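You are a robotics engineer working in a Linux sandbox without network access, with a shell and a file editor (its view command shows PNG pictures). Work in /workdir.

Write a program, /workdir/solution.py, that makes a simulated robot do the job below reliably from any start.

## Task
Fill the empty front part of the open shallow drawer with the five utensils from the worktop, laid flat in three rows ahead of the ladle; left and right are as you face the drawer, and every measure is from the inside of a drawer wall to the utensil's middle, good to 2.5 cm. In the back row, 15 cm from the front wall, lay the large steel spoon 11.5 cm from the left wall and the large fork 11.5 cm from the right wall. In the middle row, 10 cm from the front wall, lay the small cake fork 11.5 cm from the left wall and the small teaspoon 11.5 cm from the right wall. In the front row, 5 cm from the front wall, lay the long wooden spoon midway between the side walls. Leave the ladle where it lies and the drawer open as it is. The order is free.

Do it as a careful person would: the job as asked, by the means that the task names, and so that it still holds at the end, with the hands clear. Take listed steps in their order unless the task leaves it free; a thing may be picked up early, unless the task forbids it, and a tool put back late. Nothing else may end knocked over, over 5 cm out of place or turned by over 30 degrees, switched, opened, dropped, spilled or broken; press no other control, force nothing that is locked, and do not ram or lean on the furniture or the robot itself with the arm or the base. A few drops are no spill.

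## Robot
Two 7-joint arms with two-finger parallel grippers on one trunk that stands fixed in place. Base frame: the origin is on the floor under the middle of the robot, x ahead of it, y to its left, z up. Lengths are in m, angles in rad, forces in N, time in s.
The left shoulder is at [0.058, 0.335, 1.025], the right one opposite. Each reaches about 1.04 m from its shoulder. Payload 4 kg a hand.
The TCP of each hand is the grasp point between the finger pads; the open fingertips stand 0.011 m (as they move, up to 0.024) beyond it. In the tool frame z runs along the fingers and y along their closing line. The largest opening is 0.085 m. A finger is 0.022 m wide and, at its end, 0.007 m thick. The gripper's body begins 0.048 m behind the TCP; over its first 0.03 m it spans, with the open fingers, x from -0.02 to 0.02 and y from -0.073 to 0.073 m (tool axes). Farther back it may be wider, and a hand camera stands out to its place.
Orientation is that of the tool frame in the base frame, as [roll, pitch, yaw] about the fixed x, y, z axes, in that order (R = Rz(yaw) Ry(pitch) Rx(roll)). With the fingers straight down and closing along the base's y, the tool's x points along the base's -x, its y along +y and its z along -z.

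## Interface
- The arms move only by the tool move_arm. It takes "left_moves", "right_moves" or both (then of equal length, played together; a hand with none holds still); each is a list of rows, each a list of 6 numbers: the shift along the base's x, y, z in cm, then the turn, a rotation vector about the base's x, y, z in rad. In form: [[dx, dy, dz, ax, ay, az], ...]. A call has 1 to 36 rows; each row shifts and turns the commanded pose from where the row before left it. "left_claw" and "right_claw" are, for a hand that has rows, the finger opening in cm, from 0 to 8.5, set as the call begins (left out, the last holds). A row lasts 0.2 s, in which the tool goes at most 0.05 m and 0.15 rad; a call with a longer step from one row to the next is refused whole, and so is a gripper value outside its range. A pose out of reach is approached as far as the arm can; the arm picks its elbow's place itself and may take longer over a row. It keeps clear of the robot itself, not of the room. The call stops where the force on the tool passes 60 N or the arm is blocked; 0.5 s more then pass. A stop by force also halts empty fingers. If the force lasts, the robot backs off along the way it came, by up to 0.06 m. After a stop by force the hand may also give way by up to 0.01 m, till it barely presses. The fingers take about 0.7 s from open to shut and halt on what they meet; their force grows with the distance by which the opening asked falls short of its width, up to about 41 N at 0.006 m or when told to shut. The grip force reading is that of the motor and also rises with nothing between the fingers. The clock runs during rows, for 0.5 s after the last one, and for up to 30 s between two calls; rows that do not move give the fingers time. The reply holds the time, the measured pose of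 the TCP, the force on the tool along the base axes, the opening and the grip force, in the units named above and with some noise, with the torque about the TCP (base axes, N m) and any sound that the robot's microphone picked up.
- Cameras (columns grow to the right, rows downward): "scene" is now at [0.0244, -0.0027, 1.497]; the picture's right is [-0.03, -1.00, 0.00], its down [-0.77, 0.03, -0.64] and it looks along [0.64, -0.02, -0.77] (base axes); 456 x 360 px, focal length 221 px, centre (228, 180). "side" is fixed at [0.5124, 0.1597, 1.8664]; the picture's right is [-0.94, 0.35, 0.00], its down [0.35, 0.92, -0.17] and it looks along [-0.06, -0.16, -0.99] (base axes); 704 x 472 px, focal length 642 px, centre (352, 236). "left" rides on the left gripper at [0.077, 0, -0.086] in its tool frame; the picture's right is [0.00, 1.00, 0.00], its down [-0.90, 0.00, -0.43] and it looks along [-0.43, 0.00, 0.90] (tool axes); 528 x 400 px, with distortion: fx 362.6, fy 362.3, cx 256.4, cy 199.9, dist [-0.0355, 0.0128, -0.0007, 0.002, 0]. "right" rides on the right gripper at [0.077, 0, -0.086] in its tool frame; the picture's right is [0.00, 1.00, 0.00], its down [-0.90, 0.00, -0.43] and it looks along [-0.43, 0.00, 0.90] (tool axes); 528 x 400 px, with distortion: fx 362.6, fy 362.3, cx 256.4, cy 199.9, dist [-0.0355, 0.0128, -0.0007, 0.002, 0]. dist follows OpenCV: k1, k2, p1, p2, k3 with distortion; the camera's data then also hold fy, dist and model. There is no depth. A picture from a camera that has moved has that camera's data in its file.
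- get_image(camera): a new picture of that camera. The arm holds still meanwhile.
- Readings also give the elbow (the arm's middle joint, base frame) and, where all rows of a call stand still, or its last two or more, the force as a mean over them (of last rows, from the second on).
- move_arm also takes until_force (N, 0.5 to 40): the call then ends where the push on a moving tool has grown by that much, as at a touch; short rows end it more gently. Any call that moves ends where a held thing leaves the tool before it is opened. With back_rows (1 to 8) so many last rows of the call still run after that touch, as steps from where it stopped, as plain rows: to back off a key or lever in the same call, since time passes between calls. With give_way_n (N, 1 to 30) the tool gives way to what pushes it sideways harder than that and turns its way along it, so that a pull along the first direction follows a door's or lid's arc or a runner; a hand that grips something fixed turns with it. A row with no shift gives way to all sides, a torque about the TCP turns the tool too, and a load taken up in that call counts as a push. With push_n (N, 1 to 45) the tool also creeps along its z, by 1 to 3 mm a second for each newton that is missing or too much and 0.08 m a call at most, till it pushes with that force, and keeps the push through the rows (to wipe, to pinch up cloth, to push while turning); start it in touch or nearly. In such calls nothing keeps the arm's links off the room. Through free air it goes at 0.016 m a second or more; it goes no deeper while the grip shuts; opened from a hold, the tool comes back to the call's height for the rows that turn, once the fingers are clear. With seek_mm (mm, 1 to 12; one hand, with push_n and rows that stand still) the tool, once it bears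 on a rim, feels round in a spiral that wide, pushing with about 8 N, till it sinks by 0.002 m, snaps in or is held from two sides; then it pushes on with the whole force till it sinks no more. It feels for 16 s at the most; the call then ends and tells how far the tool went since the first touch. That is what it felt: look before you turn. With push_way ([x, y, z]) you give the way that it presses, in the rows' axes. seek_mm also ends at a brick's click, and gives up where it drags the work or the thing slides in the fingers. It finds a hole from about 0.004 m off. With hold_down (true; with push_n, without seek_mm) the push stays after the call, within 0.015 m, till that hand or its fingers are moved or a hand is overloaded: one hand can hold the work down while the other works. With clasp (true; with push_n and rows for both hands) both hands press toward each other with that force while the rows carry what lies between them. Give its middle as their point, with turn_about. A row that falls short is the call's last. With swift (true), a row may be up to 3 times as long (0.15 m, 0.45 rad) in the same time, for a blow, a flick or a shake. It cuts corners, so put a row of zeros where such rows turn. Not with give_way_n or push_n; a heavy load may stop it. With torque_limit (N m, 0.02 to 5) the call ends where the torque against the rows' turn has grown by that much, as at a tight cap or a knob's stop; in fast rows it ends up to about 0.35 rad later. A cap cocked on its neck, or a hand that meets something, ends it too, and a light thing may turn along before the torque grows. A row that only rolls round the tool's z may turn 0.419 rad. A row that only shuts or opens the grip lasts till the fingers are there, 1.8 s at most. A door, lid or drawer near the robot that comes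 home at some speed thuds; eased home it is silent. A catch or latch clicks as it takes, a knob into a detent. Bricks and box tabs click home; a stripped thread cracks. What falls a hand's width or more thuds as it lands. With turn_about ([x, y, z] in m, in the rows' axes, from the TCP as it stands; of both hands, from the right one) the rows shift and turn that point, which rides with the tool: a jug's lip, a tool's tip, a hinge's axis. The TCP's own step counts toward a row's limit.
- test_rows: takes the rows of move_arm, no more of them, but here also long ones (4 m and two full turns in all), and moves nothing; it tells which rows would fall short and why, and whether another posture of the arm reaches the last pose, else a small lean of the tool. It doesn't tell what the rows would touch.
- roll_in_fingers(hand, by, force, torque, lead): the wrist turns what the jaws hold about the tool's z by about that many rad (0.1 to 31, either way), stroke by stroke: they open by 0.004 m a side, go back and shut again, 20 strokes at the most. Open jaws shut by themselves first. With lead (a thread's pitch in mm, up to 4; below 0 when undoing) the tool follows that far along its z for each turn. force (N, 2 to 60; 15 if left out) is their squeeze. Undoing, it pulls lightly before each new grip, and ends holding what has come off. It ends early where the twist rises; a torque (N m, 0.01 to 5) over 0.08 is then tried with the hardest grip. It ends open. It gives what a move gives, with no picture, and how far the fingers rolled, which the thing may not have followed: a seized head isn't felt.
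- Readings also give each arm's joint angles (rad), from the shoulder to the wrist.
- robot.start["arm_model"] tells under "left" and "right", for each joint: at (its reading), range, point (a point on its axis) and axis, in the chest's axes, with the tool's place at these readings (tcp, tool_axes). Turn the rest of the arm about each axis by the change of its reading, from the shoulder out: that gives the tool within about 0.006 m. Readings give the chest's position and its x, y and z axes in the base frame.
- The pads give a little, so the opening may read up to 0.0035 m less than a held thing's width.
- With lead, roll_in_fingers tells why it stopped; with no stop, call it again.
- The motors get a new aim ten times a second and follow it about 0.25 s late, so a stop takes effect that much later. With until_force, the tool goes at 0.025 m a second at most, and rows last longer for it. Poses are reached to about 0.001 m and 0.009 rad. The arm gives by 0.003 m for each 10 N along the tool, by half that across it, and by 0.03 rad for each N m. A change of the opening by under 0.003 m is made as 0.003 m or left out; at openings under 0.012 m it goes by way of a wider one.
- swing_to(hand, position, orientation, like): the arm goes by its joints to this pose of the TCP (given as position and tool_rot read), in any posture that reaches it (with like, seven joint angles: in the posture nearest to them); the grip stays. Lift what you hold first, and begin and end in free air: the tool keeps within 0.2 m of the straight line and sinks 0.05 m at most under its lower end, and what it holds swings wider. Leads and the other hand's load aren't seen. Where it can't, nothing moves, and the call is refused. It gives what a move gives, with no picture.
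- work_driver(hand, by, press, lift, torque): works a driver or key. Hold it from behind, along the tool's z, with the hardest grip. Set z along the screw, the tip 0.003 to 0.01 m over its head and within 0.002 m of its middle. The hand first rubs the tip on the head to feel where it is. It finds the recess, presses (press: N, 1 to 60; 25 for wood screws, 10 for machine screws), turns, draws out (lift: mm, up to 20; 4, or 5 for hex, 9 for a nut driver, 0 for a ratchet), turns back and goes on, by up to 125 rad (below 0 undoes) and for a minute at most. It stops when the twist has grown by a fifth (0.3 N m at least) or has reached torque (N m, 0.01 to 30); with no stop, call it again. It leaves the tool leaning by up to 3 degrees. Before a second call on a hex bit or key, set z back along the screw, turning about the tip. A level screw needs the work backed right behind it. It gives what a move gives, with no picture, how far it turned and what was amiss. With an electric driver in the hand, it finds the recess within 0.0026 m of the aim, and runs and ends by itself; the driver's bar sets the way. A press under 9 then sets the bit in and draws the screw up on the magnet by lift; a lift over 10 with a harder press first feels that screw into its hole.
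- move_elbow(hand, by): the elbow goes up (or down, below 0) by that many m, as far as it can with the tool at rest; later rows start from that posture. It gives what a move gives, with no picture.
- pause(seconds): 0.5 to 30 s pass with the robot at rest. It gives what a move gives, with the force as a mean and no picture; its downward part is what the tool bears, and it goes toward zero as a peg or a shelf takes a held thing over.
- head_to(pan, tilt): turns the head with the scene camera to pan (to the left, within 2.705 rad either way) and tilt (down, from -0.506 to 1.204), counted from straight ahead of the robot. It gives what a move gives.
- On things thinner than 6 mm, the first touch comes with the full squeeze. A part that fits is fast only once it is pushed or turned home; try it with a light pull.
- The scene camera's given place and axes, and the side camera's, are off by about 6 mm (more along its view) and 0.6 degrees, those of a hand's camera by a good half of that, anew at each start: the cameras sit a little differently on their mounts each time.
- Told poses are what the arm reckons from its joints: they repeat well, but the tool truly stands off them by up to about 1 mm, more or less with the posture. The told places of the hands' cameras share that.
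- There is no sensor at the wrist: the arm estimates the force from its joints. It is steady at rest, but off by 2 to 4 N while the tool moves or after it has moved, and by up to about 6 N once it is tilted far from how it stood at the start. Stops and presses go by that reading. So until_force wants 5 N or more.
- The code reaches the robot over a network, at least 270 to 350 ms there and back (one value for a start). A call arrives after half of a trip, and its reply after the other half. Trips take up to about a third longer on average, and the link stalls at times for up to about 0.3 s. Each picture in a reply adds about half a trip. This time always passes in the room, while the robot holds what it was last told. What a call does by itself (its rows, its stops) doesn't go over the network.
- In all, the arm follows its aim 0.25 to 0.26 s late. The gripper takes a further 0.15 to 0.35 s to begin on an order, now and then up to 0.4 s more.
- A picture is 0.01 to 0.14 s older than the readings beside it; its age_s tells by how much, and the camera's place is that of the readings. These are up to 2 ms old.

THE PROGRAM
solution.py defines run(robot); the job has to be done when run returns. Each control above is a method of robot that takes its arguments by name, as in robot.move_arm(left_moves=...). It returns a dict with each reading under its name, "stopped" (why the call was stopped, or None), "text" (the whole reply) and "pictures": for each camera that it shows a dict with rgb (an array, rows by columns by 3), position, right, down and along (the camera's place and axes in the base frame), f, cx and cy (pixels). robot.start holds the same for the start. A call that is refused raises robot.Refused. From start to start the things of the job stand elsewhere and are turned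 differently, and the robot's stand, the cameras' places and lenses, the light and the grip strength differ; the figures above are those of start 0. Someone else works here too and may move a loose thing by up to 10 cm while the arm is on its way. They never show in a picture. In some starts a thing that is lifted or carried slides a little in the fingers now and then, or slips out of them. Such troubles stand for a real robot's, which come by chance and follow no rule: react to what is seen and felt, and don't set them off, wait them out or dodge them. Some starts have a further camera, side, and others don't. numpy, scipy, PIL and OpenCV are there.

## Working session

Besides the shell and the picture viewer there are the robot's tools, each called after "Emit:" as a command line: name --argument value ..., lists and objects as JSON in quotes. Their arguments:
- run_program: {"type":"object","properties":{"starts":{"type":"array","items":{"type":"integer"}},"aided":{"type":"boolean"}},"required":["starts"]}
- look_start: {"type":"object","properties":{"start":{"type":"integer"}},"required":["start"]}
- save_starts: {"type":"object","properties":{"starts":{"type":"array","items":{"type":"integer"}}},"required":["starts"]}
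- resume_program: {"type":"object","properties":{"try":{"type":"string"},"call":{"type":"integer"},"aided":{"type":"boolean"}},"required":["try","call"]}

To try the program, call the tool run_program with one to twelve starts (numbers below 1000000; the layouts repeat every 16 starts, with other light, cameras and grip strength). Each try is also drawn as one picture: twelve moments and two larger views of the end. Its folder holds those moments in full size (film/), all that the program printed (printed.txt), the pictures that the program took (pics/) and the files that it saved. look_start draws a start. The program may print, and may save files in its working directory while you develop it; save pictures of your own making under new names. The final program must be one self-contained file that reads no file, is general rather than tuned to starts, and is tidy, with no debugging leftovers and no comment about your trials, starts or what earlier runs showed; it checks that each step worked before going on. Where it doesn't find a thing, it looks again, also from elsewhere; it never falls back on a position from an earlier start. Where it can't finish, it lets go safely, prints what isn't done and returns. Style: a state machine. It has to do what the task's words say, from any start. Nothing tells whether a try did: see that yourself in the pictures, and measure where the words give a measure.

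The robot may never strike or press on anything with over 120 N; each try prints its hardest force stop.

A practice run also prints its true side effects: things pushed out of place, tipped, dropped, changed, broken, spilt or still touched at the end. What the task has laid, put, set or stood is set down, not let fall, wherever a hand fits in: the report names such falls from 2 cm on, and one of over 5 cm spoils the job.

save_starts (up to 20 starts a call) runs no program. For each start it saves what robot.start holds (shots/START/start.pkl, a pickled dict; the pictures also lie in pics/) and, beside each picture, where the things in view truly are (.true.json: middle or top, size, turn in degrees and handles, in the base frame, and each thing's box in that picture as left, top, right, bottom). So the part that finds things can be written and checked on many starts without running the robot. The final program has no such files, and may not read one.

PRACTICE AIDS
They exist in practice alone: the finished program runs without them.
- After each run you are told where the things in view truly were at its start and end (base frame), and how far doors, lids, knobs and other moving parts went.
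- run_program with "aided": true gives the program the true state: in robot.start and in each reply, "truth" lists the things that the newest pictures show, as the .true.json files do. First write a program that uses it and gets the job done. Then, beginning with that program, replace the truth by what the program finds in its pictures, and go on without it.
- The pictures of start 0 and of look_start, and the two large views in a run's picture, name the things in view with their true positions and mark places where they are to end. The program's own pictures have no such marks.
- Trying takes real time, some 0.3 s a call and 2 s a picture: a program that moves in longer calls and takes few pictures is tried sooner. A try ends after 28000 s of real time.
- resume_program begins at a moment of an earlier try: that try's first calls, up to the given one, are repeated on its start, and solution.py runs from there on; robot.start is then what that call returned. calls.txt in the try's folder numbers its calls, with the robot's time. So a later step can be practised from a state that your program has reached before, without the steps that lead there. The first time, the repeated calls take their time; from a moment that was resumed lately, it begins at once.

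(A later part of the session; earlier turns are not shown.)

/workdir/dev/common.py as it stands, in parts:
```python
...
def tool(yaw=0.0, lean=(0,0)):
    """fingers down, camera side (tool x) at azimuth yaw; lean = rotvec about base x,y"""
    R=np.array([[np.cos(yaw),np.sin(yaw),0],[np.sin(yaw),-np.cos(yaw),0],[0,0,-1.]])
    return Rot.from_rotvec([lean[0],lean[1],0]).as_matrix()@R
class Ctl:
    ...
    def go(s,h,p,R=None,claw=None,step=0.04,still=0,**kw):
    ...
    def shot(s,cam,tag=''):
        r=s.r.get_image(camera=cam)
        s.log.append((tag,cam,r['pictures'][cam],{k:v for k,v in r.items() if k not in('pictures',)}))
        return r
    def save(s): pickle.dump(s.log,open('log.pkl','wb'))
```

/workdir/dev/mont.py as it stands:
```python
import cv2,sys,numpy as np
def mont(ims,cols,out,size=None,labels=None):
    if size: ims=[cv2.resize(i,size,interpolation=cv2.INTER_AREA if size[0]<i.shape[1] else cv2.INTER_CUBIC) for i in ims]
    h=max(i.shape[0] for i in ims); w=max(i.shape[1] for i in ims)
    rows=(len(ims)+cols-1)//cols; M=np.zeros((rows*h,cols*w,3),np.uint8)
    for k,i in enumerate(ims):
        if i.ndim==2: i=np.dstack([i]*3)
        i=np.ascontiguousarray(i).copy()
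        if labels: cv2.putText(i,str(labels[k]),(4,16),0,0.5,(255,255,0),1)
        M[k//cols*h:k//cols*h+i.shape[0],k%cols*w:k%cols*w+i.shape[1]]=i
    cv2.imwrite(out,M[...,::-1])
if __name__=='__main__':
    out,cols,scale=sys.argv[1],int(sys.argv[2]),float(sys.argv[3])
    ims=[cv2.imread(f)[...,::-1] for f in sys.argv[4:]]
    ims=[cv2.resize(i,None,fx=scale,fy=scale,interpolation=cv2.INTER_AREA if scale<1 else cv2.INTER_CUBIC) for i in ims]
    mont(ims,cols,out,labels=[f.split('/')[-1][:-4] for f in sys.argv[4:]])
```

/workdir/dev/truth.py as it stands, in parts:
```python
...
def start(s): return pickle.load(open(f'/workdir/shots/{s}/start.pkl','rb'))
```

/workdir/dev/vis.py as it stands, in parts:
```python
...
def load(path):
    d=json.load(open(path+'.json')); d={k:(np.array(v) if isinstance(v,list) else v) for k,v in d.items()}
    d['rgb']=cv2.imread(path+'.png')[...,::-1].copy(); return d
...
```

Emit:
run_program --starts '[0]' --aided true

```text
start 0: the program ran to its end; ended at 246 s after 179 calls; force stops 0; side effects: none; picture: runs/004_start0/film.png
truly, at the start (base frame, m): spoon middle [0.549, 0.116, 0.905], turned -90.0 degrees; pan unit drawer top [0.493, 0.001, 0.764], turned -90.0 degrees; fork middle [0.643, 0.142, 0.905], turned -90.0 degrees; cake fork middle [0.559, -0.132, 0.905], turned -90.0 degrees; teaspoon middle [0.63, -0.121, 0.905], turned -90.0 degrees; wooden spoon middle [0.71, 0.0, 0.908], turned -90.0 degrees; dishwasher power button middle [0.494, -0.303, 0.818], slid to -0.0 (shut 0.0, open 0.004); utensil drawer middle [0.45, 0.001, 0.784], slid to 0.26 (shut 0.0, open 0.384)
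truly, at the end (base frame, m): spoon middle [0.561, 0.117, 0.905], turned -88.0 degrees; pan unit drawer top [0.493, 0.001, 0.764], turned -90.0 degrees; fork middle [0.661, 0.138, 0.905], turned -91.0 degrees; cake fork middle [0.559, -0.132, 0.905], turned -90.0 degrees; teaspoon middle [0.63, -0.121, 0.905], turned -90.0 degrees; wooden spoon middle [0.71, 0.0, 0.908], turned -90.0 degrees; kitchen roll stand middle [0.9, -0.03, 1.072], turned -90.0 degrees; kitchen roll middle [0.9, -0.03, 1.026], turned -90.0 degrees; utensil drawer middle [0.45, 0.001, 0.784], slid to 0.26 (shut 0.0, open 0.384); dishwasher dial middle [0.485, -0.402, 0.818], turned to 0.0 degrees (shut 0.0, open 120.0); foil drawer middle [0.713, 0.44, 0.788], slid to 0.0 (shut 0.0, open 0.384); dishwasher power button middle [0.494, -0.303, 0.818], slid to -0.0 (shut 0.0, open 0.004)
truly, parts that move: dishwasher power button slides from 0 (shut) to 4 (open) mm: -0 at the start, -0 to -0 on the way, -0 at the end; utensil drawer slides from 0 (shut) to 384 (open) mm: 260 at the start, 260 to 260 on the way, 260 at the end; dishwasher dial turns from 0 (shut) to 120 (open) degrees: 0 at the start, 0 to 0 on the way, 0 at the end; foil drawer slides from 0 (shut) to 384 (open) mm: 0 at the start, 0 to 0 on the way, 0 at the end
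0 30.8 [0.56, 0.117, 0.905] -93.0 0 [0.9, 0.91] stopped in row 3 (left hand): the held thing left the tool; the commanded pose is now the measured o
spoon off 0.015 claw 0.6 touch 0.9235 | dz 0.0074 w 0.006 g 0.0 F [-1.6, -2.0, -0.1] | w 0.006 0.0 [0.56, 0.117, 0.905] -89.0 0 [0.9, 0.91] 
spoon off 0.03 claw 0 touch 0.9236 | dz 0.0060 w 0.0 g 30.9 F [-0.8, 0.3, 9.9] | w 0.0 32.9 [0.561, 0.117, 0.905] -90.0 0 [0.9, 0.91] stopped in row 3 (left hand): the held thing left the tool; the commanded pose is now the measured o
spoon off 0.03 claw 0.8 touch 0.9234 | dz 0.0063 w 0.008 g 0.0 F [-1.4, 0.4, 0.9] | w 0.008 0.0 [0.562, 0.117, 0.905] -90.0 0 [0.9, 0.91] 
spoon off -0.015 claw 0 touch 0.9234 | dz 0.0085 w 0.0 g 31.0 F [-1.2, 1.2, 12.8] | w 0.0 32.8 [0.564, 0.117, 0.905] -91.0 0 [0.9, 0.91] stopped in row 4 (left hand): the held thing left the tool; the commanded pose is now the measured o
fork off 0 claw 0 touch 0.9235 | dz 0.0079 w 0.0 g 30.9 F [0.0, -0.5, 1.0] | w 0.0 29.2 [0.645, 0.142, 0.905] -91.0 0 [0.9, 0.91] stopped in row 2 (left hand): the held thing left the tool; the commanded pose is now the measured o
fork off 0 claw 0.6 touch 0.9233 | dz 0.0019 w 0.0112 g 26.2 F [-1.0, -2.1, 3.3] | w 0.0112 25.6 [0.647, 0.14, 0.943] -91.0 0 [0.938, 0.948] 
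fork off 0 claw 0.4 touch 0.9233 | dz 0.0036 w 0.0095 g 31.0 F [-0.9, -0.8, 5.0] | w 0.0036 1.0 [0.649, 0.14, 0.905] -91.0 0 [0.9, 0.91] stopped in row 3 (left hand): the held thing left the tool; the commanded pose is now the measured o
fork off 0.015 claw 0 touch 0.9232 | dz 0.0071 w 0.0 g 31.8 F [-1.2, -1.5, -0.2] | w 0.0 32.8 [0.649, 0.139, 0.905] -93.0 0 [0.9, 0.91] 
fork off 0.015 claw 0.6 touch 0.9232 | dz 0.0028 w 0.0109 g 23.5 F [-1.0, -0.6, 4.1] | w 0.0065 0.6 [0.65, 0.139, 0.905] -93.0 0 [0.9, 0.91] stopped in row 3 (left hand): the held thing left the tool; the commanded pose is now the measured o
fork off 0.03 claw 0 touch 0.9233 | dz 0.0061 w 0.0 g 31.2 F [0.2, 0.4, 8.4] | w 0.0 31.1 [0.651, 0.139, 0.905] -93.0 0 [0.9, 0.91] stopped in row 3 (left hand): the held thing left the tool; the commanded pose is now the measured o
fork off 0.03 claw 0.8 touch 0.9234 | dz 0.0062 w 0.008 g 0.0 F [-0.5, 0.0, 1.9] | w 0.008 0.0 [0.658, 0.138, 0.905] -91.0 0 [0.9, 0.91] 
fork off -0.015 claw 0 touch 0.9234 | dz 0.0086 w 0.0 g 30.9 F [-1.6, -0.1, 9.9] | w 0.0 33.2 [0.659, 0.138, 0.905] -92.0 0 [0.9, 0.91] stopped in row 4 (left hand): the held thing left the tool; the commanded pose is now the measured o
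```

```bash
cd /workdir; cut -c1-175 runs/004_start0/printed.txt | head -4; cat dev/common.py > solution.py; cat >> solution.py <<'E'
def run(robot):
    c=Ctl(robot); T={t['name']:t for t in robot.start['truth']}
    pi=np.pi
    c.go('right',[0.35,-0.42,1.15],tool(pi-0.8))
    c.go('left',[0.40,0.15,1.1],tool(-pi/2))
    c.go('left',[0.549,0.11,0.96],tool(-pi/2),claw=2.8)
    def truth(n,tag='x'):
        r=c.shot('left',tag); 
        for t in r['truth']:
            if t['name']==n: return t
    for n,off in [('spoon',0),('spoon',0.04),('fork',0),('fork',0.04)]:
        t=T[n]
        c.go('left',[t['centre'][0],t['centre'][1],0.96]); t=truth(n); T[n]=t
        a=np.radians(t['yaw']); d=np.array([np.cos(a),np.sin(a),0]); 
        p=np.array(t['centre'])-d*off
        c.go('left',[p[0],p[1],0.935],tool(a),claw=2.8)
        r=c.go('left',[p[0],p[1],0.915],until_force=5,step=0.003); z=r['left_position'][2]
        p[2]=z+0.001
        c.go('left',p)
        for k,claw in enumerate([2.4,2.0,1.65,1.3,0.95,0.6,0.25]):
            r=robot.move_arm(left_moves=[[0]*6]*3,left_claw=claw); t=truth(n,f'{n}{off}_{k}')
            print(f"{n} off {off} claw {claw} touch {z:.4f} | d {np.round(np.array(r['left_position'])-p,4)} w {r['left_gripper_width']} g {r['left_grasp_force']} F {r['left_contact_force']}",t['centre'],t['yaw'],t['tilt'],t['foot_top_z'],(r['stopped'] or '')[:100])
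        c.go('left',p,claw=2.8,still=3)
        c.go('left',p+[0,0,0.04])
    c.save()
E
```

```text
spoon off 0 claw 0 touch 0.9233 | dz 0.0082 w 0.0 g 31.3 F [-1.6, 0.0, 10.8] | w 0.0 29.5 [0.55, 0.117, 0.905] -91.0 0 [0.9, 0.91] stopped in row 4 (left hand): the held thing
spoon off 0 claw 0.6 touch 0.9236 | dz 0.0035 w 0.0095 g 27.3 F [-1.1, -0.3, 5.0] | w 0.0012 0.0 [0.554, 0.117, 0.905] -92.0 0 [0.9, 0.91] stopped in row 3 (left hand): the he
spoon off 0 claw 0.4 touch 0.9234 | dz 0.0040 w 0.0088 g 28.2 F [-1.8, -1.6, 5.2] | w 0.0048 0.1 [0.555, 0.117, 0.905] -93.0 0 [0.9, 0.91] stopped in row 3 (left hand): the he
spoon off 0.015 claw 0 touch 0.9233 | dz 0.0070 w 0.0 g 30.8 F [-0.5, 0.5, 9.9] | w 0.0 30.8 [0.56, 0.117, 0.905] -93.0 0 [0.9, 0.91] stopped in row 3 (left hand): the held th
```

Emit:
run_program --starts '[0]' --aided true

```text
start 0: the program ran to its end; ended at 108 s after 87 calls; force stops 0; side effects: none; picture: runs/005_start0/film.png
truly, at the start (base frame, m): spoon middle [0.549, 0.116, 0.905], turned -90.0 degrees; pan unit drawer top [0.493, 0.001, 0.764], turned -90.0 degrees; fork middle [0.643, 0.142, 0.905], turned -90.0 degrees; cake fork middle [0.559, -0.132, 0.905], turned -90.0 degrees; teaspoon middle [0.63, -0.121, 0.905], turned -90.0 degrees; wooden spoon middle [0.71, 0.0, 0.908], turned -90.0 degrees; dishwasher power button middle [0.494, -0.303, 0.818], slid to -0.0 (shut 0.0, open 0.004); utensil drawer middle [0.45, 0.001, 0.784], slid to 0.26 (shut 0.0, open 0.384)
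truly, at the end (base frame, m): spoon middle [0.561, 0.115, 0.905], turned -93.0 degrees; pan unit drawer top [0.493, 0.001, 0.764], turned -90.0 degrees; fork middle [0.644, 0.142, 0.905], turned -93.0 degrees; cake fork middle [0.559, -0.132, 0.905], turned -90.0 degrees; teaspoon middle [0.63, -0.121, 0.905], turned -90.0 degrees; wooden spoon middle [0.71, 0.0, 0.908], turned -90.0 degrees; foil drawer middle [0.713, 0.44, 0.788], slid to 0.0 (shut 0.0, open 0.384); utensil drawer middle [0.45, 0.001, 0.784], slid to 0.26 (shut 0.0, open 0.384); kitchen roll stand middle [0.9, -0.03, 1.072], turned -90.0 degrees; kitchen roll middle [0.9, -0.03, 1.026], turned -90.0 degrees; dishwasher dial middle [0.485, -0.402, 0.818], turned to 0.0 degrees (shut 0.0, open 120.0); dishwasher power button middle [0.494, -0.303, 0.818], slid to -0.0 (shut 0.0, open 0.004)
truly, parts that move: dishwasher power button slides from 0 (shut) to 4 (open) mm: -0 at the start, -0 to -0 on the way, -0 at the end; utensil drawer slides from 0 (shut) to 384 (open) mm: 260 at the start, 260 to 260 on the way, 260 at the end; dishwasher dial turns from 0 (shut) to 120 (open) degrees: 0 at the start, 0 to 0 on the way, 0 at the end; foil drawer slides from 0 (shut) to 384 (open) mm: 0 at the start, 0 to 0 on the way, 0 at the end
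uch 0.9230 | d [ 0.0009 -0.0008  0.0064] w 0.01 g 0.1 F [0.1, -0.1, 0.2] [0.555, 0.116, 0.905] -93.0 0 [0.9, 0.91] 
spoon off 0.04 claw 0.6 touch 0.9230 | d [ 0.001  -0.0011  0.0063] w 0.0056 g 0.0 F [0.2, -0.4, -0.5] [0.555, 0.116, 0.905] -94.0 0 [0.9, 0.91] 
spoon off 0.04 claw 0.25 touch 0.9230 | d [ 0.0012 -0.0011  0.0061] w 0.0032 g 0.1 F [0.9, -1.1, 1.7] [0.554, 0.115, 0.905] -93.0 0 [0.9, 0.91] 
fork off 0 claw 2.4 touch 0.9233 | d [ 0.0002 -0.0008 -0.0002] w 0.0245 g 0.2 F [0.0, 0.6, 0.9] [0.643, 0.142, 0.905] -90.0 0 [0.9, 0.91] 
fork off 0 claw 2.0 touch 0.9233 | d [ 0.0002 -0.0008 -0.0002] w 0.0204 g 0.1 F [0.0, 0.7, 0.7] [0.643, 0.142, 0.905] -90.0 0 [0.9, 0.91] 
fork off 0 claw 1.65 touch 0.9233 | d [ 0.0002 -0.0007 -0.0002] w 0.0163 g 0.1 F [0.1, 0.7, 0.8] [0.643, 0.142, 0.905] -90.0 0 [0.9, 0.91] 
fork off 0 claw 1.3 touch 0.9233 | d [ 0.0002 -0.0008 -0.0001] w 0.0133 g 0.3 F [0.0, 0.5, 0.9] [0.643, 0.142, 0.905] -90.0 0 [0.9, 0.91] 
fork off 0 claw 0.95 touch 0.9233 | d [ 0.0004 -0.0008  0.0028] w 0.0104 g 10.4 F [-0.6, 0.6, 3.2] [0.644, 0.142, 0.905] -90.0 0 [0.9, 0.91] 
fork off 0 claw 0.6 touch 0.9233 | d [ 0.0004 -0.0008  0.0027] w 0.0104 g 25.8 F [-0.5, -0.3, 3.1] [0.644, 0.142, 0.905] -90.0 0 [0.9, 0.91] 
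fork off 0 claw 0.25 touch 0.9233 | d [ 0.0004 -0.0008  0.0027] w 0.0104 g 25.4 F [-0.6, -0.4, 3.1] [0.644, 0.142, 0.905] -90.0 0 [0.9, 0.91] 
fork off 0.04 claw 2.4 touch 0.9233 | d [ 0.0002 -0.0002  0.    ] w 0.024 g 0.1 F [-0.9, -1.1, -0.5] [0.644, 0.142, 0.905] -90.0 0 [0.9, 0.91] 
fork off 0.04 claw 2.0 touch 0.9233 | d [ 0.0002 -0.0002  0.    ] w 0.0201 g 0.0 F [-0.9, -1.1, -0.6] [0.644, 0.142, 0.905] -90.0 0 [0.9, 0.91] 
fork off 0.04 claw 1.65 touch 0.9233 | d [ 0.0002 -0.0002  0.    ] w 0.0168 g 0.1 F [-1.0, -1.0, -0.6] [0.644, 0.142, 0.905] -90.0 0 [0.9, 0.91] 
fork off 0.04 claw 1.3 touch 0.9233 | d [ 0.0015 -0.0004  0.0061] w 0.0128 g 0.0 F [-1.2, -1.1, 0.3] [0.64, 0.142, 0.905] -90.0 0 [0.9, 0.91] stopped in row 3 (left hand): the held thing left the tool; the commanded pose is now the measured o
fork off 0.04 claw 0.95 touch 0.9233 | d [ 0.0015 -0.0004  0.0062] w 0.0095 g 0.1 F [-1.0, -1.2, -0.4] [0.64, 0.142, 0.905] -90.0 0 [0.9, 0.91] 
fork off 0.04 claw 0.6 touch 0.9233 | d [ 0.0009 -0.0007  0.0062] w 0.006 g 0.7 F [-0.9, -1.6, 1.5] [0.641, 0.142, 0.905] -91.0 0 [0.9, 0.91] 
fork off 0.04 claw 0.25 touch 0.9233 | d [ 0.0016 -0.0006  0.0058] w 0.0024 g 0.3 F [0.1, -1.1, 0.5] [0.644, 0.142, 0.905] -93.0 0 [0.9, 0.91]
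```

```bash
cd /workdir; head -14 runs/005_start0/printed.txt
```

```text
spoon off 0 claw 2.4 touch 0.9230 | d [-0.0004 -0.0009  0.0004] w 0.0245 g 0.0 F [-0.4, -0.3, -0.2] [0.549, 0.116, 0.905] -90.0 0 [0.9, 0.91] 
spoon off 0 claw 2.0 touch 0.9230 | d [-0.0004 -0.0009  0.0004] w 0.0204 g 0.1 F [-0.3, -0.5, -0.3] [0.549, 0.116, 0.905] -90.0 0 [0.9, 0.91] 
spoon off 0 claw 1.65 touch 0.9230 | d [-0.0004 -0.0008  0.0004] w 0.0163 g 0.0 F [-0.4, -0.3, -0.2] [0.549, 0.116, 0.905] -90.0 0 [0.9, 0.91] 
spoon off 0 claw 1.3 touch 0.9230 | d [-0.0004 -0.0008  0.0004] w 0.0133 g 0.1 F [-0.5, -0.2, -0.2] [0.549, 0.116, 0.905] -90.0 0 [0.9, 0.91] 
spoon off 0 claw 0.95 touch 0.9230 | d [-0.0003 -0.0011  0.0021] w 0.0112 g 17.5 F [-0.6, -0.1, 2.9] [0.549, 0.116, 0.905] -90.0 0 [0.9, 0.91] 
spoon off 0 claw 0.6 touch 0.9230 | d [-0.0003 -0.0011  0.0021] w 0.0112 g 23.7 F [-0.4, -1.2, 2.5] [0.549, 0.116, 0.905] -90.0 0 [0.9, 0.91] 
spoon off 0 claw 0.25 touch 0.9230 | d [-0.0004 -0.0011  0.0021] w 0.0112 g 40.8 F [-0.8, 0.0, 2.7] [0.549, 0.116, 0.905] -90.0 0 [0.9, 0.91] 
spoon off 0.04 claw 2.4 touch 0.9230 | d [0.0002 0.0003 0.0003] w 0.024 g 0.0 F [-0.4, -1.1, 0.8] [0.549, 0.116, 0.905] -90.0 0 [0.9, 0.91] 
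spoon off 0.04 claw 2.0 touch 0.9230 | d [0.0002 0.0003 0.0003] w 0.0201 g 0.1 F [-0.4, -1.2, 0.8] [0.549, 0.116, 0.905] -90.0 0 [0.9, 0.91] 
spoon off 0.04 claw 1.65 touch 0.9230 | d [0.0002 0.0003 0.0003] w 0.0168 g 0.1 F [-0.3, -1.2, 0.7] [0.549, 0.116, 0.905] -90.0 0 [0.9, 0.91] 
spoon off 0.04 claw 1.3 touch 0.9230 | d [ 0.0009 -0.0009  0.0063] w 0.0128 g 0.0 F [0.1, -0.2, 0.7] [0.555, 0.116, 0.905] -93.0 0 [0.9, 0.91] stopped in row 3 (left hand): the held thing left the tool; the commanded pose is now the measured o
spoon off 0.04 claw 0.95 touch 0.9230 | d [ 0.0009 -0.0008  0.0064] w 0.01 g 0.1 F [0.1, -0.1, 0.2] [0.555, 0.116, 0.905] -93.0 0 [0.9, 0.91] 
spoon off 0.04 claw 0.6 touch 0.9230 | d [ 0.001  -0.0011  0.0063] w 0.0056 g 0.0 F [0.2, -0.4, -0.5] [0.555, 0.116, 0.905] -94.0 0 [0.9, 0.91] 
spoon off 0.04 claw 0.25 touch 0.9230 | d [ 0.0012 -0.0011  0.0061] w 0.0032 g 0.1 F [0.9, -1.1, 1.7] [0.554, 0.115, 0.905] -93.0 0 [0.9, 0.91] 
```

```bash
cd /workdir; python3 - <<'E'
import pickle,sys,cv2; sys.path.insert(0,'/workdir/dev')
from mont import mont
L=pickle.load(open('runs/005_start0/log.pkl','rb'))
tags='spoon0_0,spoon0_3,spoon0_4,spoon0_6,spoon0.04_0,spoon0.04_2,spoon0.04_3,spoon0.04_5,fork0_0,fork0_4,fork0.04_2,fork0.04_3'.split(',')
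S=[l for t in tags for l in L if l[0]==t]
import numpy as np
f=lambda i:(255*(cv2.resize(i[170:400,160:340],None,fx=2,fy=2,interpolation=cv2.INTER_CUBIC)/255)**0.6).astype(np.uint8)
mont([f(l[2]['rgb']) for l in S],4,'/workdir/dev/a.png',labels=[l[0] for l in S])
E
```

```text
(no output)
```

View /workdir/dev/a.png

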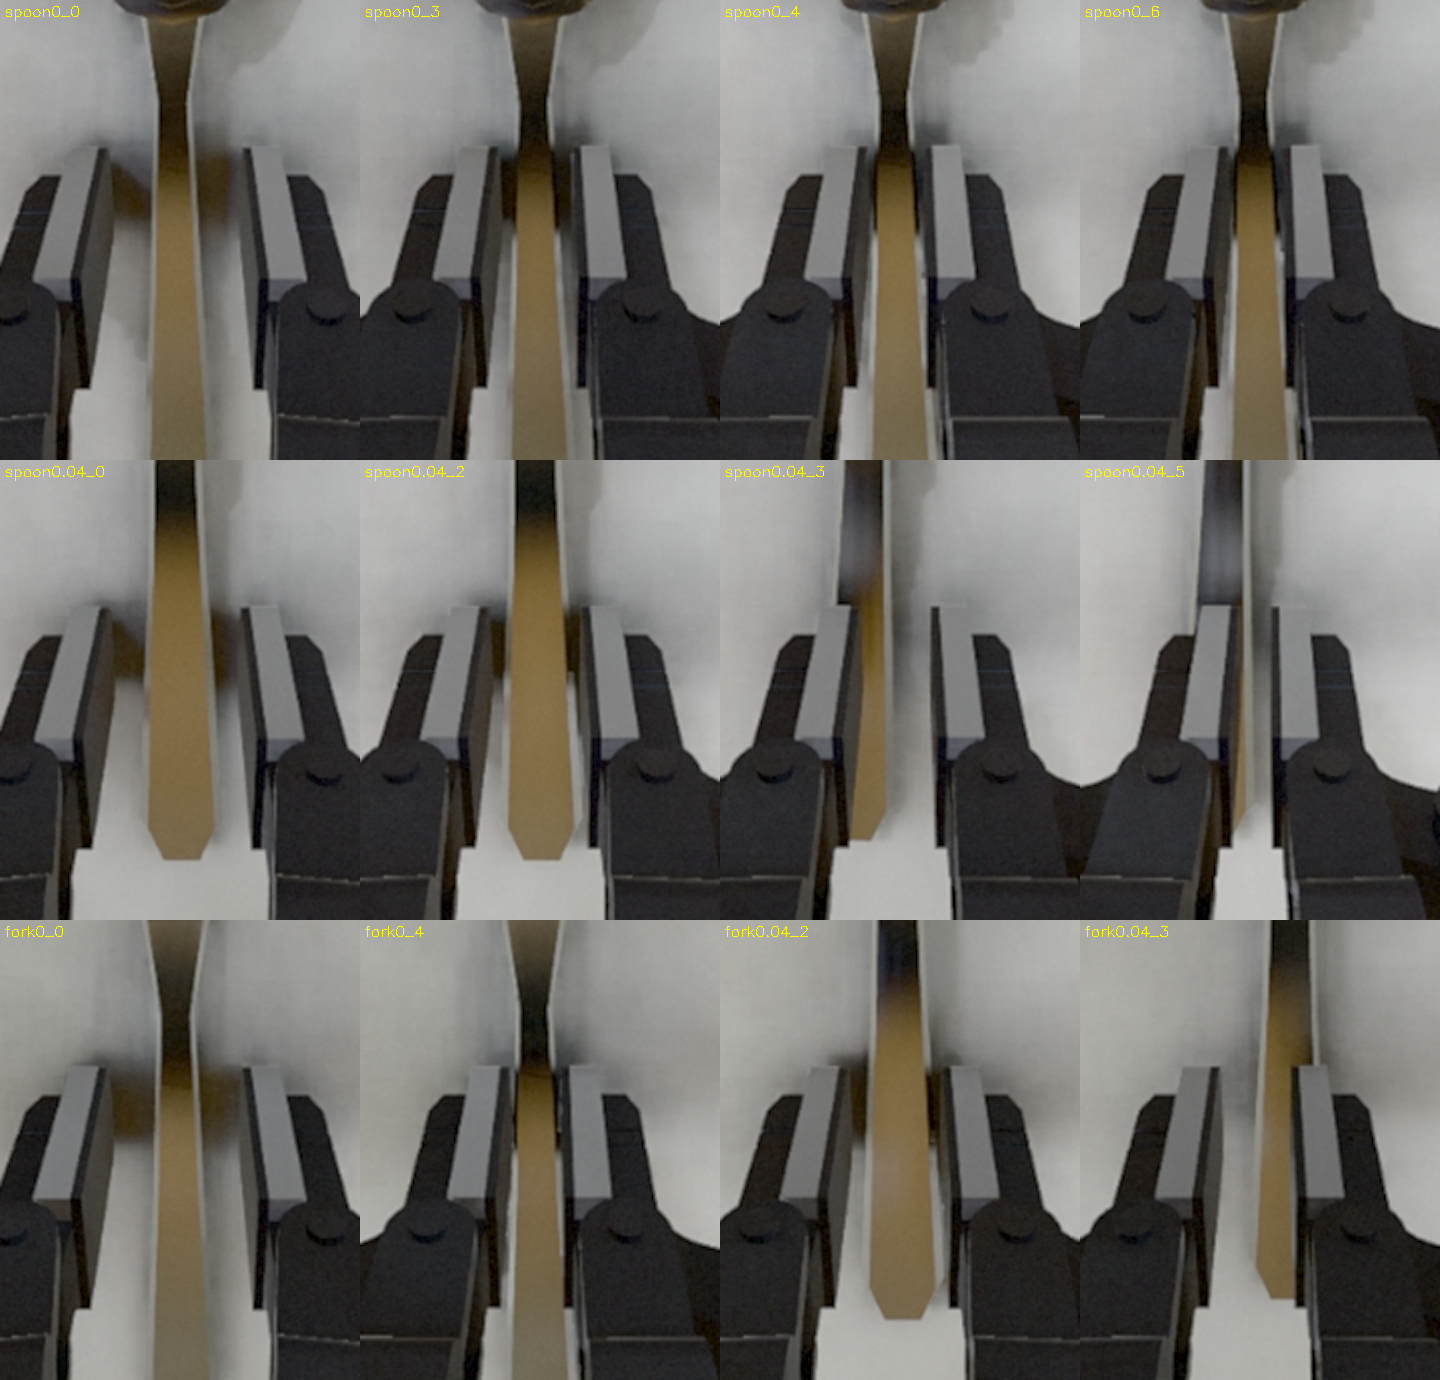

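```bash
cd /workdir; cat dev/common.py > solution.py; cat >> solution.py <<'E'
def run(robot):
    c=Ctl(robot); T={t['name']:t for t in robot.start['truth']}
    pi=np.pi
    c.go('right',[0.35,-0.42,1.15],tool(pi-0.8))
    c.go('left',[0.40,0.15,1.1],tool(-pi/2))
    c.go('left',[0.549,0.11,0.96],tool(-pi/2),claw=2.2)
    def truth(n,tag='x'):
        r=c.shot('left',tag); 
        for t in r['truth']:
            if t['name']==n: return t
    for n in ['spoon','fork','cake fork']:
      for off,pre,claws in [(0,0.005,[0]),(-0.012,0.005,[0]),(0,0.009,[0]),(-0.012,0.005,[0.8,0.3]),(0,0.002,[1.2,0.85,0.5,0])]:
        t=T[n]
        a=np.radians(t['yaw']); d=np.array([np.cos(a),np.sin(a),0]); 
        p=np.array(t['centre'])-d*off
        c.go('left',[p[0],p[1],0.935],tool(a),claw=2.2)
        p[2]=0.9235-pre
        r=c.go('left',p,step=0.005); c.p['left']=p.copy()
        s=f"{n} off {off} pre {pre} {claws} F0 {r['left_contact_force'][2]} z0 {r['left_position'][2]}"
        for claw in claws:
            r=robot.move_arm(left_moves=[[0]*6],left_claw=claw)
            s+=f" | z {r['left_position'][2]:.4f} w {r['left_gripper_width']} g {r['left_grasp_force']} F {r['left_contact_force'][2]} {'STOP' if r['stopped'] else ''}"
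            if r['stopped']: c.p['left']=np.array(r['left_position'])
        r=c.go('left',[p[0],p[1],0.96],step=0.01); t=truth(n,f'{n}{off}_{pre}_{len(claws)}')
        print(s,'|| w',r['left_gripper_width'],r['left_grasp_force'],t['centre'],t['yaw'],t['tilt'],t['foot_top_z'],'STOP' if r['stopped'] else '')
        if t['centre'][2]>0.91:
            c.go('left',[p[0],p[1],0.9245],step=0.01)
            c.go('left',[p[0],p[1],0.9245],claw=2.2)
            c.go('left',[p[0],p[1],0.95]); t=truth(n)
        T[n]=t
    c.save()
E
```

```text
(no output)
```

Emit:
run_program --starts '[0]' --aided true

```text
start 0: the program ran to its end; ended at 150 s after 110 calls; force stops 0; side effects: none; picture: runs/006_start0/film.png
truly, at the start (base frame, m): spoon middle [0.549, 0.116, 0.905], turned -90.0 degrees; pan unit drawer top [0.493, 0.001, 0.764], turned -90.0 degrees; fork middle [0.643, 0.142, 0.905], turned -90.0 degrees; cake fork middle [0.559, -0.132, 0.905], turned -90.0 degrees; teaspoon middle [0.63, -0.121, 0.905], turned -90.0 degrees; wooden spoon middle [0.71, 0.0, 0.908], turned -90.0 degrees; dishwasher power button middle [0.494, -0.303, 0.818], slid to -0.0 (shut 0.0, open 0.004); utensil drawer middle [0.45, 0.001, 0.784], slid to 0.26 (shut 0.0, open 0.384)
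truly, at the end (base frame, m): spoon middle [0.558, 0.114, 0.905], turned -93.0 degrees; pan unit drawer top [0.493, 0.001, 0.764], turned -90.0 degrees; fork middle [0.65, 0.141, 0.905], turned -92.0 degrees; cake fork middle [0.561, -0.131, 0.905], turned -90.0 degrees; teaspoon middle [0.63, -0.121, 0.905], turned -90.0 degrees; wooden spoon middle [0.71, 0.0, 0.908], turned -90.0 degrees; dishwasher power button middle [0.494, -0.303, 0.818], slid to -0.0 (shut 0.0, open 0.004); utensil drawer middle [0.45, 0.001, 0.784], slid to 0.26 (shut 0.0, open 0.384); dishwasher dial middle [0.485, -0.402, 0.818], turned to 0.0 degrees (shut 0.0, open 120.0); kitchen roll stand middle [0.9, -0.03, 1.072], turned -90.0 degrees; kitchen roll middle [0.9, -0.03, 1.026], turned -90.0 degrees
truly, parts that move: dishwasher power button slides from 0 (shut) to 4 (open) mm: -0 at the start, -0 to -0 on the way, -0 at the end; utensil drawer slides from 0 (shut) to 384 (open) mm: 260 at the start, 260 to 260 on the way, 260 at the end; dishwasher dial turns from 0 (shut) to 120 (open) degrees: 0 at the start, 0 to 0 on the way, 0 at the end; foil drawer slides from 0 (shut) to 384 (open) mm: 0 at the start, 0 to 0 on the way, 0 at the end
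.116, 0.905] -91.0 0 [0.9, 0.91] STOP
spoon off -0.012 pre 0.005 [0] F0 8.3 z0 0.9235 | z 0.9241 w 0.0128 g 41.1 F 9.3  || w 0.0 31.9 [0.553, 0.115, 0.905] -92.0 0 [0.9, 0.91] STOP
spoon off 0 pre 0.009 [0] F0 15.6 z0 0.9235 | z 0.9237 w 0.0136 g 38.4 F 15.6  || w 0.0027 0.0 [0.554, 0.115, 0.905] -92.0 0 [0.9, 0.91] STOP
spoon off -0.012 pre 0.005 [0.8, 0.3] F0 7.1 z0 0.9233 | z 0.9240 w 0.0128 g 23.2 F 8.9  | z 0.9240 w 0.0128 g 40.8 F 7.4  || w 0.002 0.1 [0.556, 0.115, 0.905] -92.0 0 [0.9, 0.91] STOP
spoon off 0 pre 0.002 [1.2, 0.85, 0.5, 0] F0 2.9 z0 0.9235 | z 0.9238 w 0.0136 g 19.2 F 3.7  | z 0.9238 w 0.0136 g 24.3 F 4.0  | z 0.9238 w 0.0136 g 40.7 F 4.1  | z 0.9238 w 0.0136 g 41.0 F 4.1  || w 0.0 13.1 [0.558, 0.114, 0.905] -93.0 0 [0.9, 0.91] STOP
fork off 0 pre 0.005 [0] F0 6.4 z0 0.9236 | z 0.9239 w 0.0136 g 40.0 F 6.4  || w 0.0 31.4 [0.645, 0.141, 0.905] -91.0 0 [0.9, 0.91] STOP
fork off -0.012 pre 0.005 [0] F0 8.6 z0 0.9236 | z 0.9240 w 0.0133 g 40.7 F 7.7  || w 0.0 30.9 [0.646, 0.141, 0.905] -92.0 0 [0.9, 0.91] STOP
fork off 0 pre 0.009 [0] F0 12.1 z0 0.9234 | z 0.9237 w 0.0136 g 40.4 F 12.4  || w 0.0 33.0 [0.648, 0.141, 0.905] -92.0 0 [0.9, 0.91] STOP
fork off -0.012 pre 0.005 [0.8, 0.3] F0 7.6 z0 0.9235 | z 0.9239 w 0.0128 g 24.3 F 6.6  | z 0.9239 w 0.0128 g 40.9 F 6.4  || w 0.002 0.1 [0.649, 0.141, 0.905] -92.0 0 [0.9, 0.91] STOP
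fork off 0 pre 0.002 [1.2, 0.85, 0.5, 0] F0 3.6 z0 0.9234 | z 0.9236 w 0.0136 g 20.0 F 3.9  | z 0.9236 w 0.0136 g 23.8 F 3.4  | z 0.9236 w 0.0136 g 40.8 F 3.6  | z 0.9236 w 0.0136 g 40.5 F 3.5  || w 0.0 12.7 [0.65, 0.141, 0.905] -92.0 0 [0.9, 0.91] STOP
cake fork off 0 pre 0.005 [0] F0 6.5 z0 0.9233 | z 0.9239 w 0.0104 g 40.8 F 7.3  || w 0.0104 41.2 [0.559, -0.131, 0.942] -90.0 0 [0.937, 0.947] 
cake fork off -0.012 pre 0.005 [0] F0 7.0 z0 0.9236 | z 0.9238 w 0.01 g 40.8 F 6.5  || w 0.01 41.0 [0.56, -0.131, 0.941] -90.0 0 [0.936, 0.946] 
cake fork off 0 pre 0.009 [0] F0 11.5 z0 0.9236 | z 0.9237 w 0.0104 g 41.1 F 12.0  || w 0.0104 40.5 [0.56, -0.13, 0.941] -90.0 1 [0.936, 0.947] 
cake fork off -0.012 pre 0.005 [0.8, 0.3] F0 5.2 z0 0.9234 | z 0.9237 w 0.01 g 25.7 F 5.4  | z 0.9237 w 0.01 g 26.2 F 5.0  || w 0.01 26.0 [0.562, -0.13, 0.942] -90.0 0 [0.936, 0.947] 
cake fork off 0 pre 0.002 [1.2, 0.85, 0.5, 0] F0 2.0 z0 0.9236 | z 0.9236 w 0.0116 g 0.2 F 2.4  | z 0.9237 w 0.0104 g 22.2 F 2.8  | z 0.9236 w 0.0104 g 27.1 F 2.4  | z 0.9236 w 0.0104 g 40.5 F 2.4  || w 0.0104 40.4 [0.561, -0.13, 0.941] -90.0 0 [0.936, 0.946]
```

```bash
cd /workdir; head -7 runs/006_start0/printed.txt
```

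```text
spoon off 0 pre 0.005 [0] F0 7.1 z0 0.9234 | z 0.9237 w 0.0136 g 40.3 F 10.2  || w 0.0 32.8 [0.551, 0.116, 0.905] -91.0 0 [0.9, 0.91] STOP
spoon off -0.012 pre 0.005 [0] F0 8.3 z0 0.9235 | z 0.9241 w 0.0128 g 41.1 F 9.3  || w 0.0 31.9 [0.553, 0.115, 0.905] -92.0 0 [0.9, 0.91] STOP
spoon off 0 pre 0.009 [0] F0 15.6 z0 0.9235 | z 0.9237 w 0.0136 g 38.4 F 15.6  || w 0.0027 0.0 [0.554, 0.115, 0.905] -92.0 0 [0.9, 0.91] STOP
spoon off -0.012 pre 0.005 [0.8, 0.3] F0 7.1 z0 0.9233 | z 0.9240 w 0.0128 g 23.2 F 8.9  | z 0.9240 w 0.0128 g 40.8 F 7.4  || w 0.002 0.1 [0.556, 0.115, 0.905] -92.0 0 [0.9, 0.91] STOP
spoon off 0 pre 0.002 [1.2, 0.85, 0.5, 0] F0 2.9 z0 0.9235 | z 0.9238 w 0.0136 g 19.2 F 3.7  | z 0.9238 w 0.0136 g 24.3 F 4.0  | z 0.9238 w 0.0136 g 40.7 F 4.1  | z 0.9238 w 0.0136 g 41.0 F 4.1  || w 0.0 13.1 [0.558, 0.114, 0.905] -93.0 0 [0.9, 0.91] STOP
fork off 0 pre 0.005 [0] F0 6.4 z0 0.9236 | z 0.9239 w 0.0136 g 40.0 F 6.4  || w 0.0 31.4 [0.645, 0.141, 0.905] -91.0 0 [0.9, 0.91] STOP
fork off -0.012 pre 0.005 [0] F0 8.6 z0 0.9236 | z 0.9240 w 0.0133 g 40.7 F 7.7  || w 0.0 30.9 [0.646, 0.141, 0.905] -92.0 0 [0.9, 0.91] STOP
```

```bash
cd /workdir; cat dev/common.py > solution.py; cat >> solution.py <<'E'
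def run(robot):
    c=Ctl(robot); T={t['name']:t for t in robot.start['truth']}
    pi=np.pi
    key=T['spoon']['centre'][:2]
    n={0.549:'spoon',0.555:'fork',0.498:'teaspoon',0.513:'cake fork'}[key[0]]
    h='left' if n in('spoon','fork') else 'right'; o='right' if h=='left' else 'left'; sg=1 if h=='left' else -1
    c.go(o,[0.35,-0.42*sg,1.15],tool(pi-0.8*sg))
    c.go(h,[0.40,0.15*sg,1.1],tool(-pi/2*sg))
    c.go(h,T[n]['centre'][:2]+[0.96],claw=2.2)
    def truth(n,tag='x'):
        r=c.shot(h,tag); 
        for t in r['truth']:
            if t['name']==n: return t
    L=T[n]['size'][0]
    for f in [-0.42,-0.35,-0.28,-0.22,-0.17,-0.12,-0.06,0,0.08,0.16,0.26,0.38]:
        off=f*L
        t=T[n]; op=2.4 if f>-0.1 else T[n]['size'][1]*100+1.2
        a=np.radians(t['yaw']); d=np.array([np.cos(a),np.sin(a),0]); 
        p=np.array(t['centre'])-d*off
        c.go(h,[p[0],p[1],0.94],tool(a if h=='left' else a+pi),claw=op)
        p[2]=0.9235-0.004
        r=c.go(h,p,step=0.007); c.p[h]=p.copy()
        s=f"{n} off {off:.3f} z0 {r[h+'_position'][2]}"
        r=robot.move_arm(**{h+'_moves':[[0]*6],h+'_claw':0})
        s+=f" | z {r[h+'_position'][2]:.4f} w {r[h+'_gripper_width']} g {r[h+'_grasp_force']} F {r[h+'_contact_force'][2]} {'STOP' if r['stopped'] else ''}"
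        if r['stopped']: c.p[h]=np.array(r[h+'_position'])
        r=c.go(h,[p[0],p[1],0.96],step=0.01,still=12); t=truth(n,f'{f}')
        print(s,'|| w',r[h+'_gripper_width'],r[h+'_grasp_force'],r[h+'_position'][2],t['centre'],t['yaw'],t['tilt'],t['foot_top_z'],'STOP' if r['stopped'] else '')
        if t['centre'][2]>0.91:
            c.go(h,[p[0],p[1],0.9245],step=0.01)
            c.go(h,[p[0],p[1],0.9245],claw=op)
            c.go(h,[p[0],p[1],0.95]); t=truth(n)
        T[n]=t
    c.save()
E
```

```text
(no output)
```

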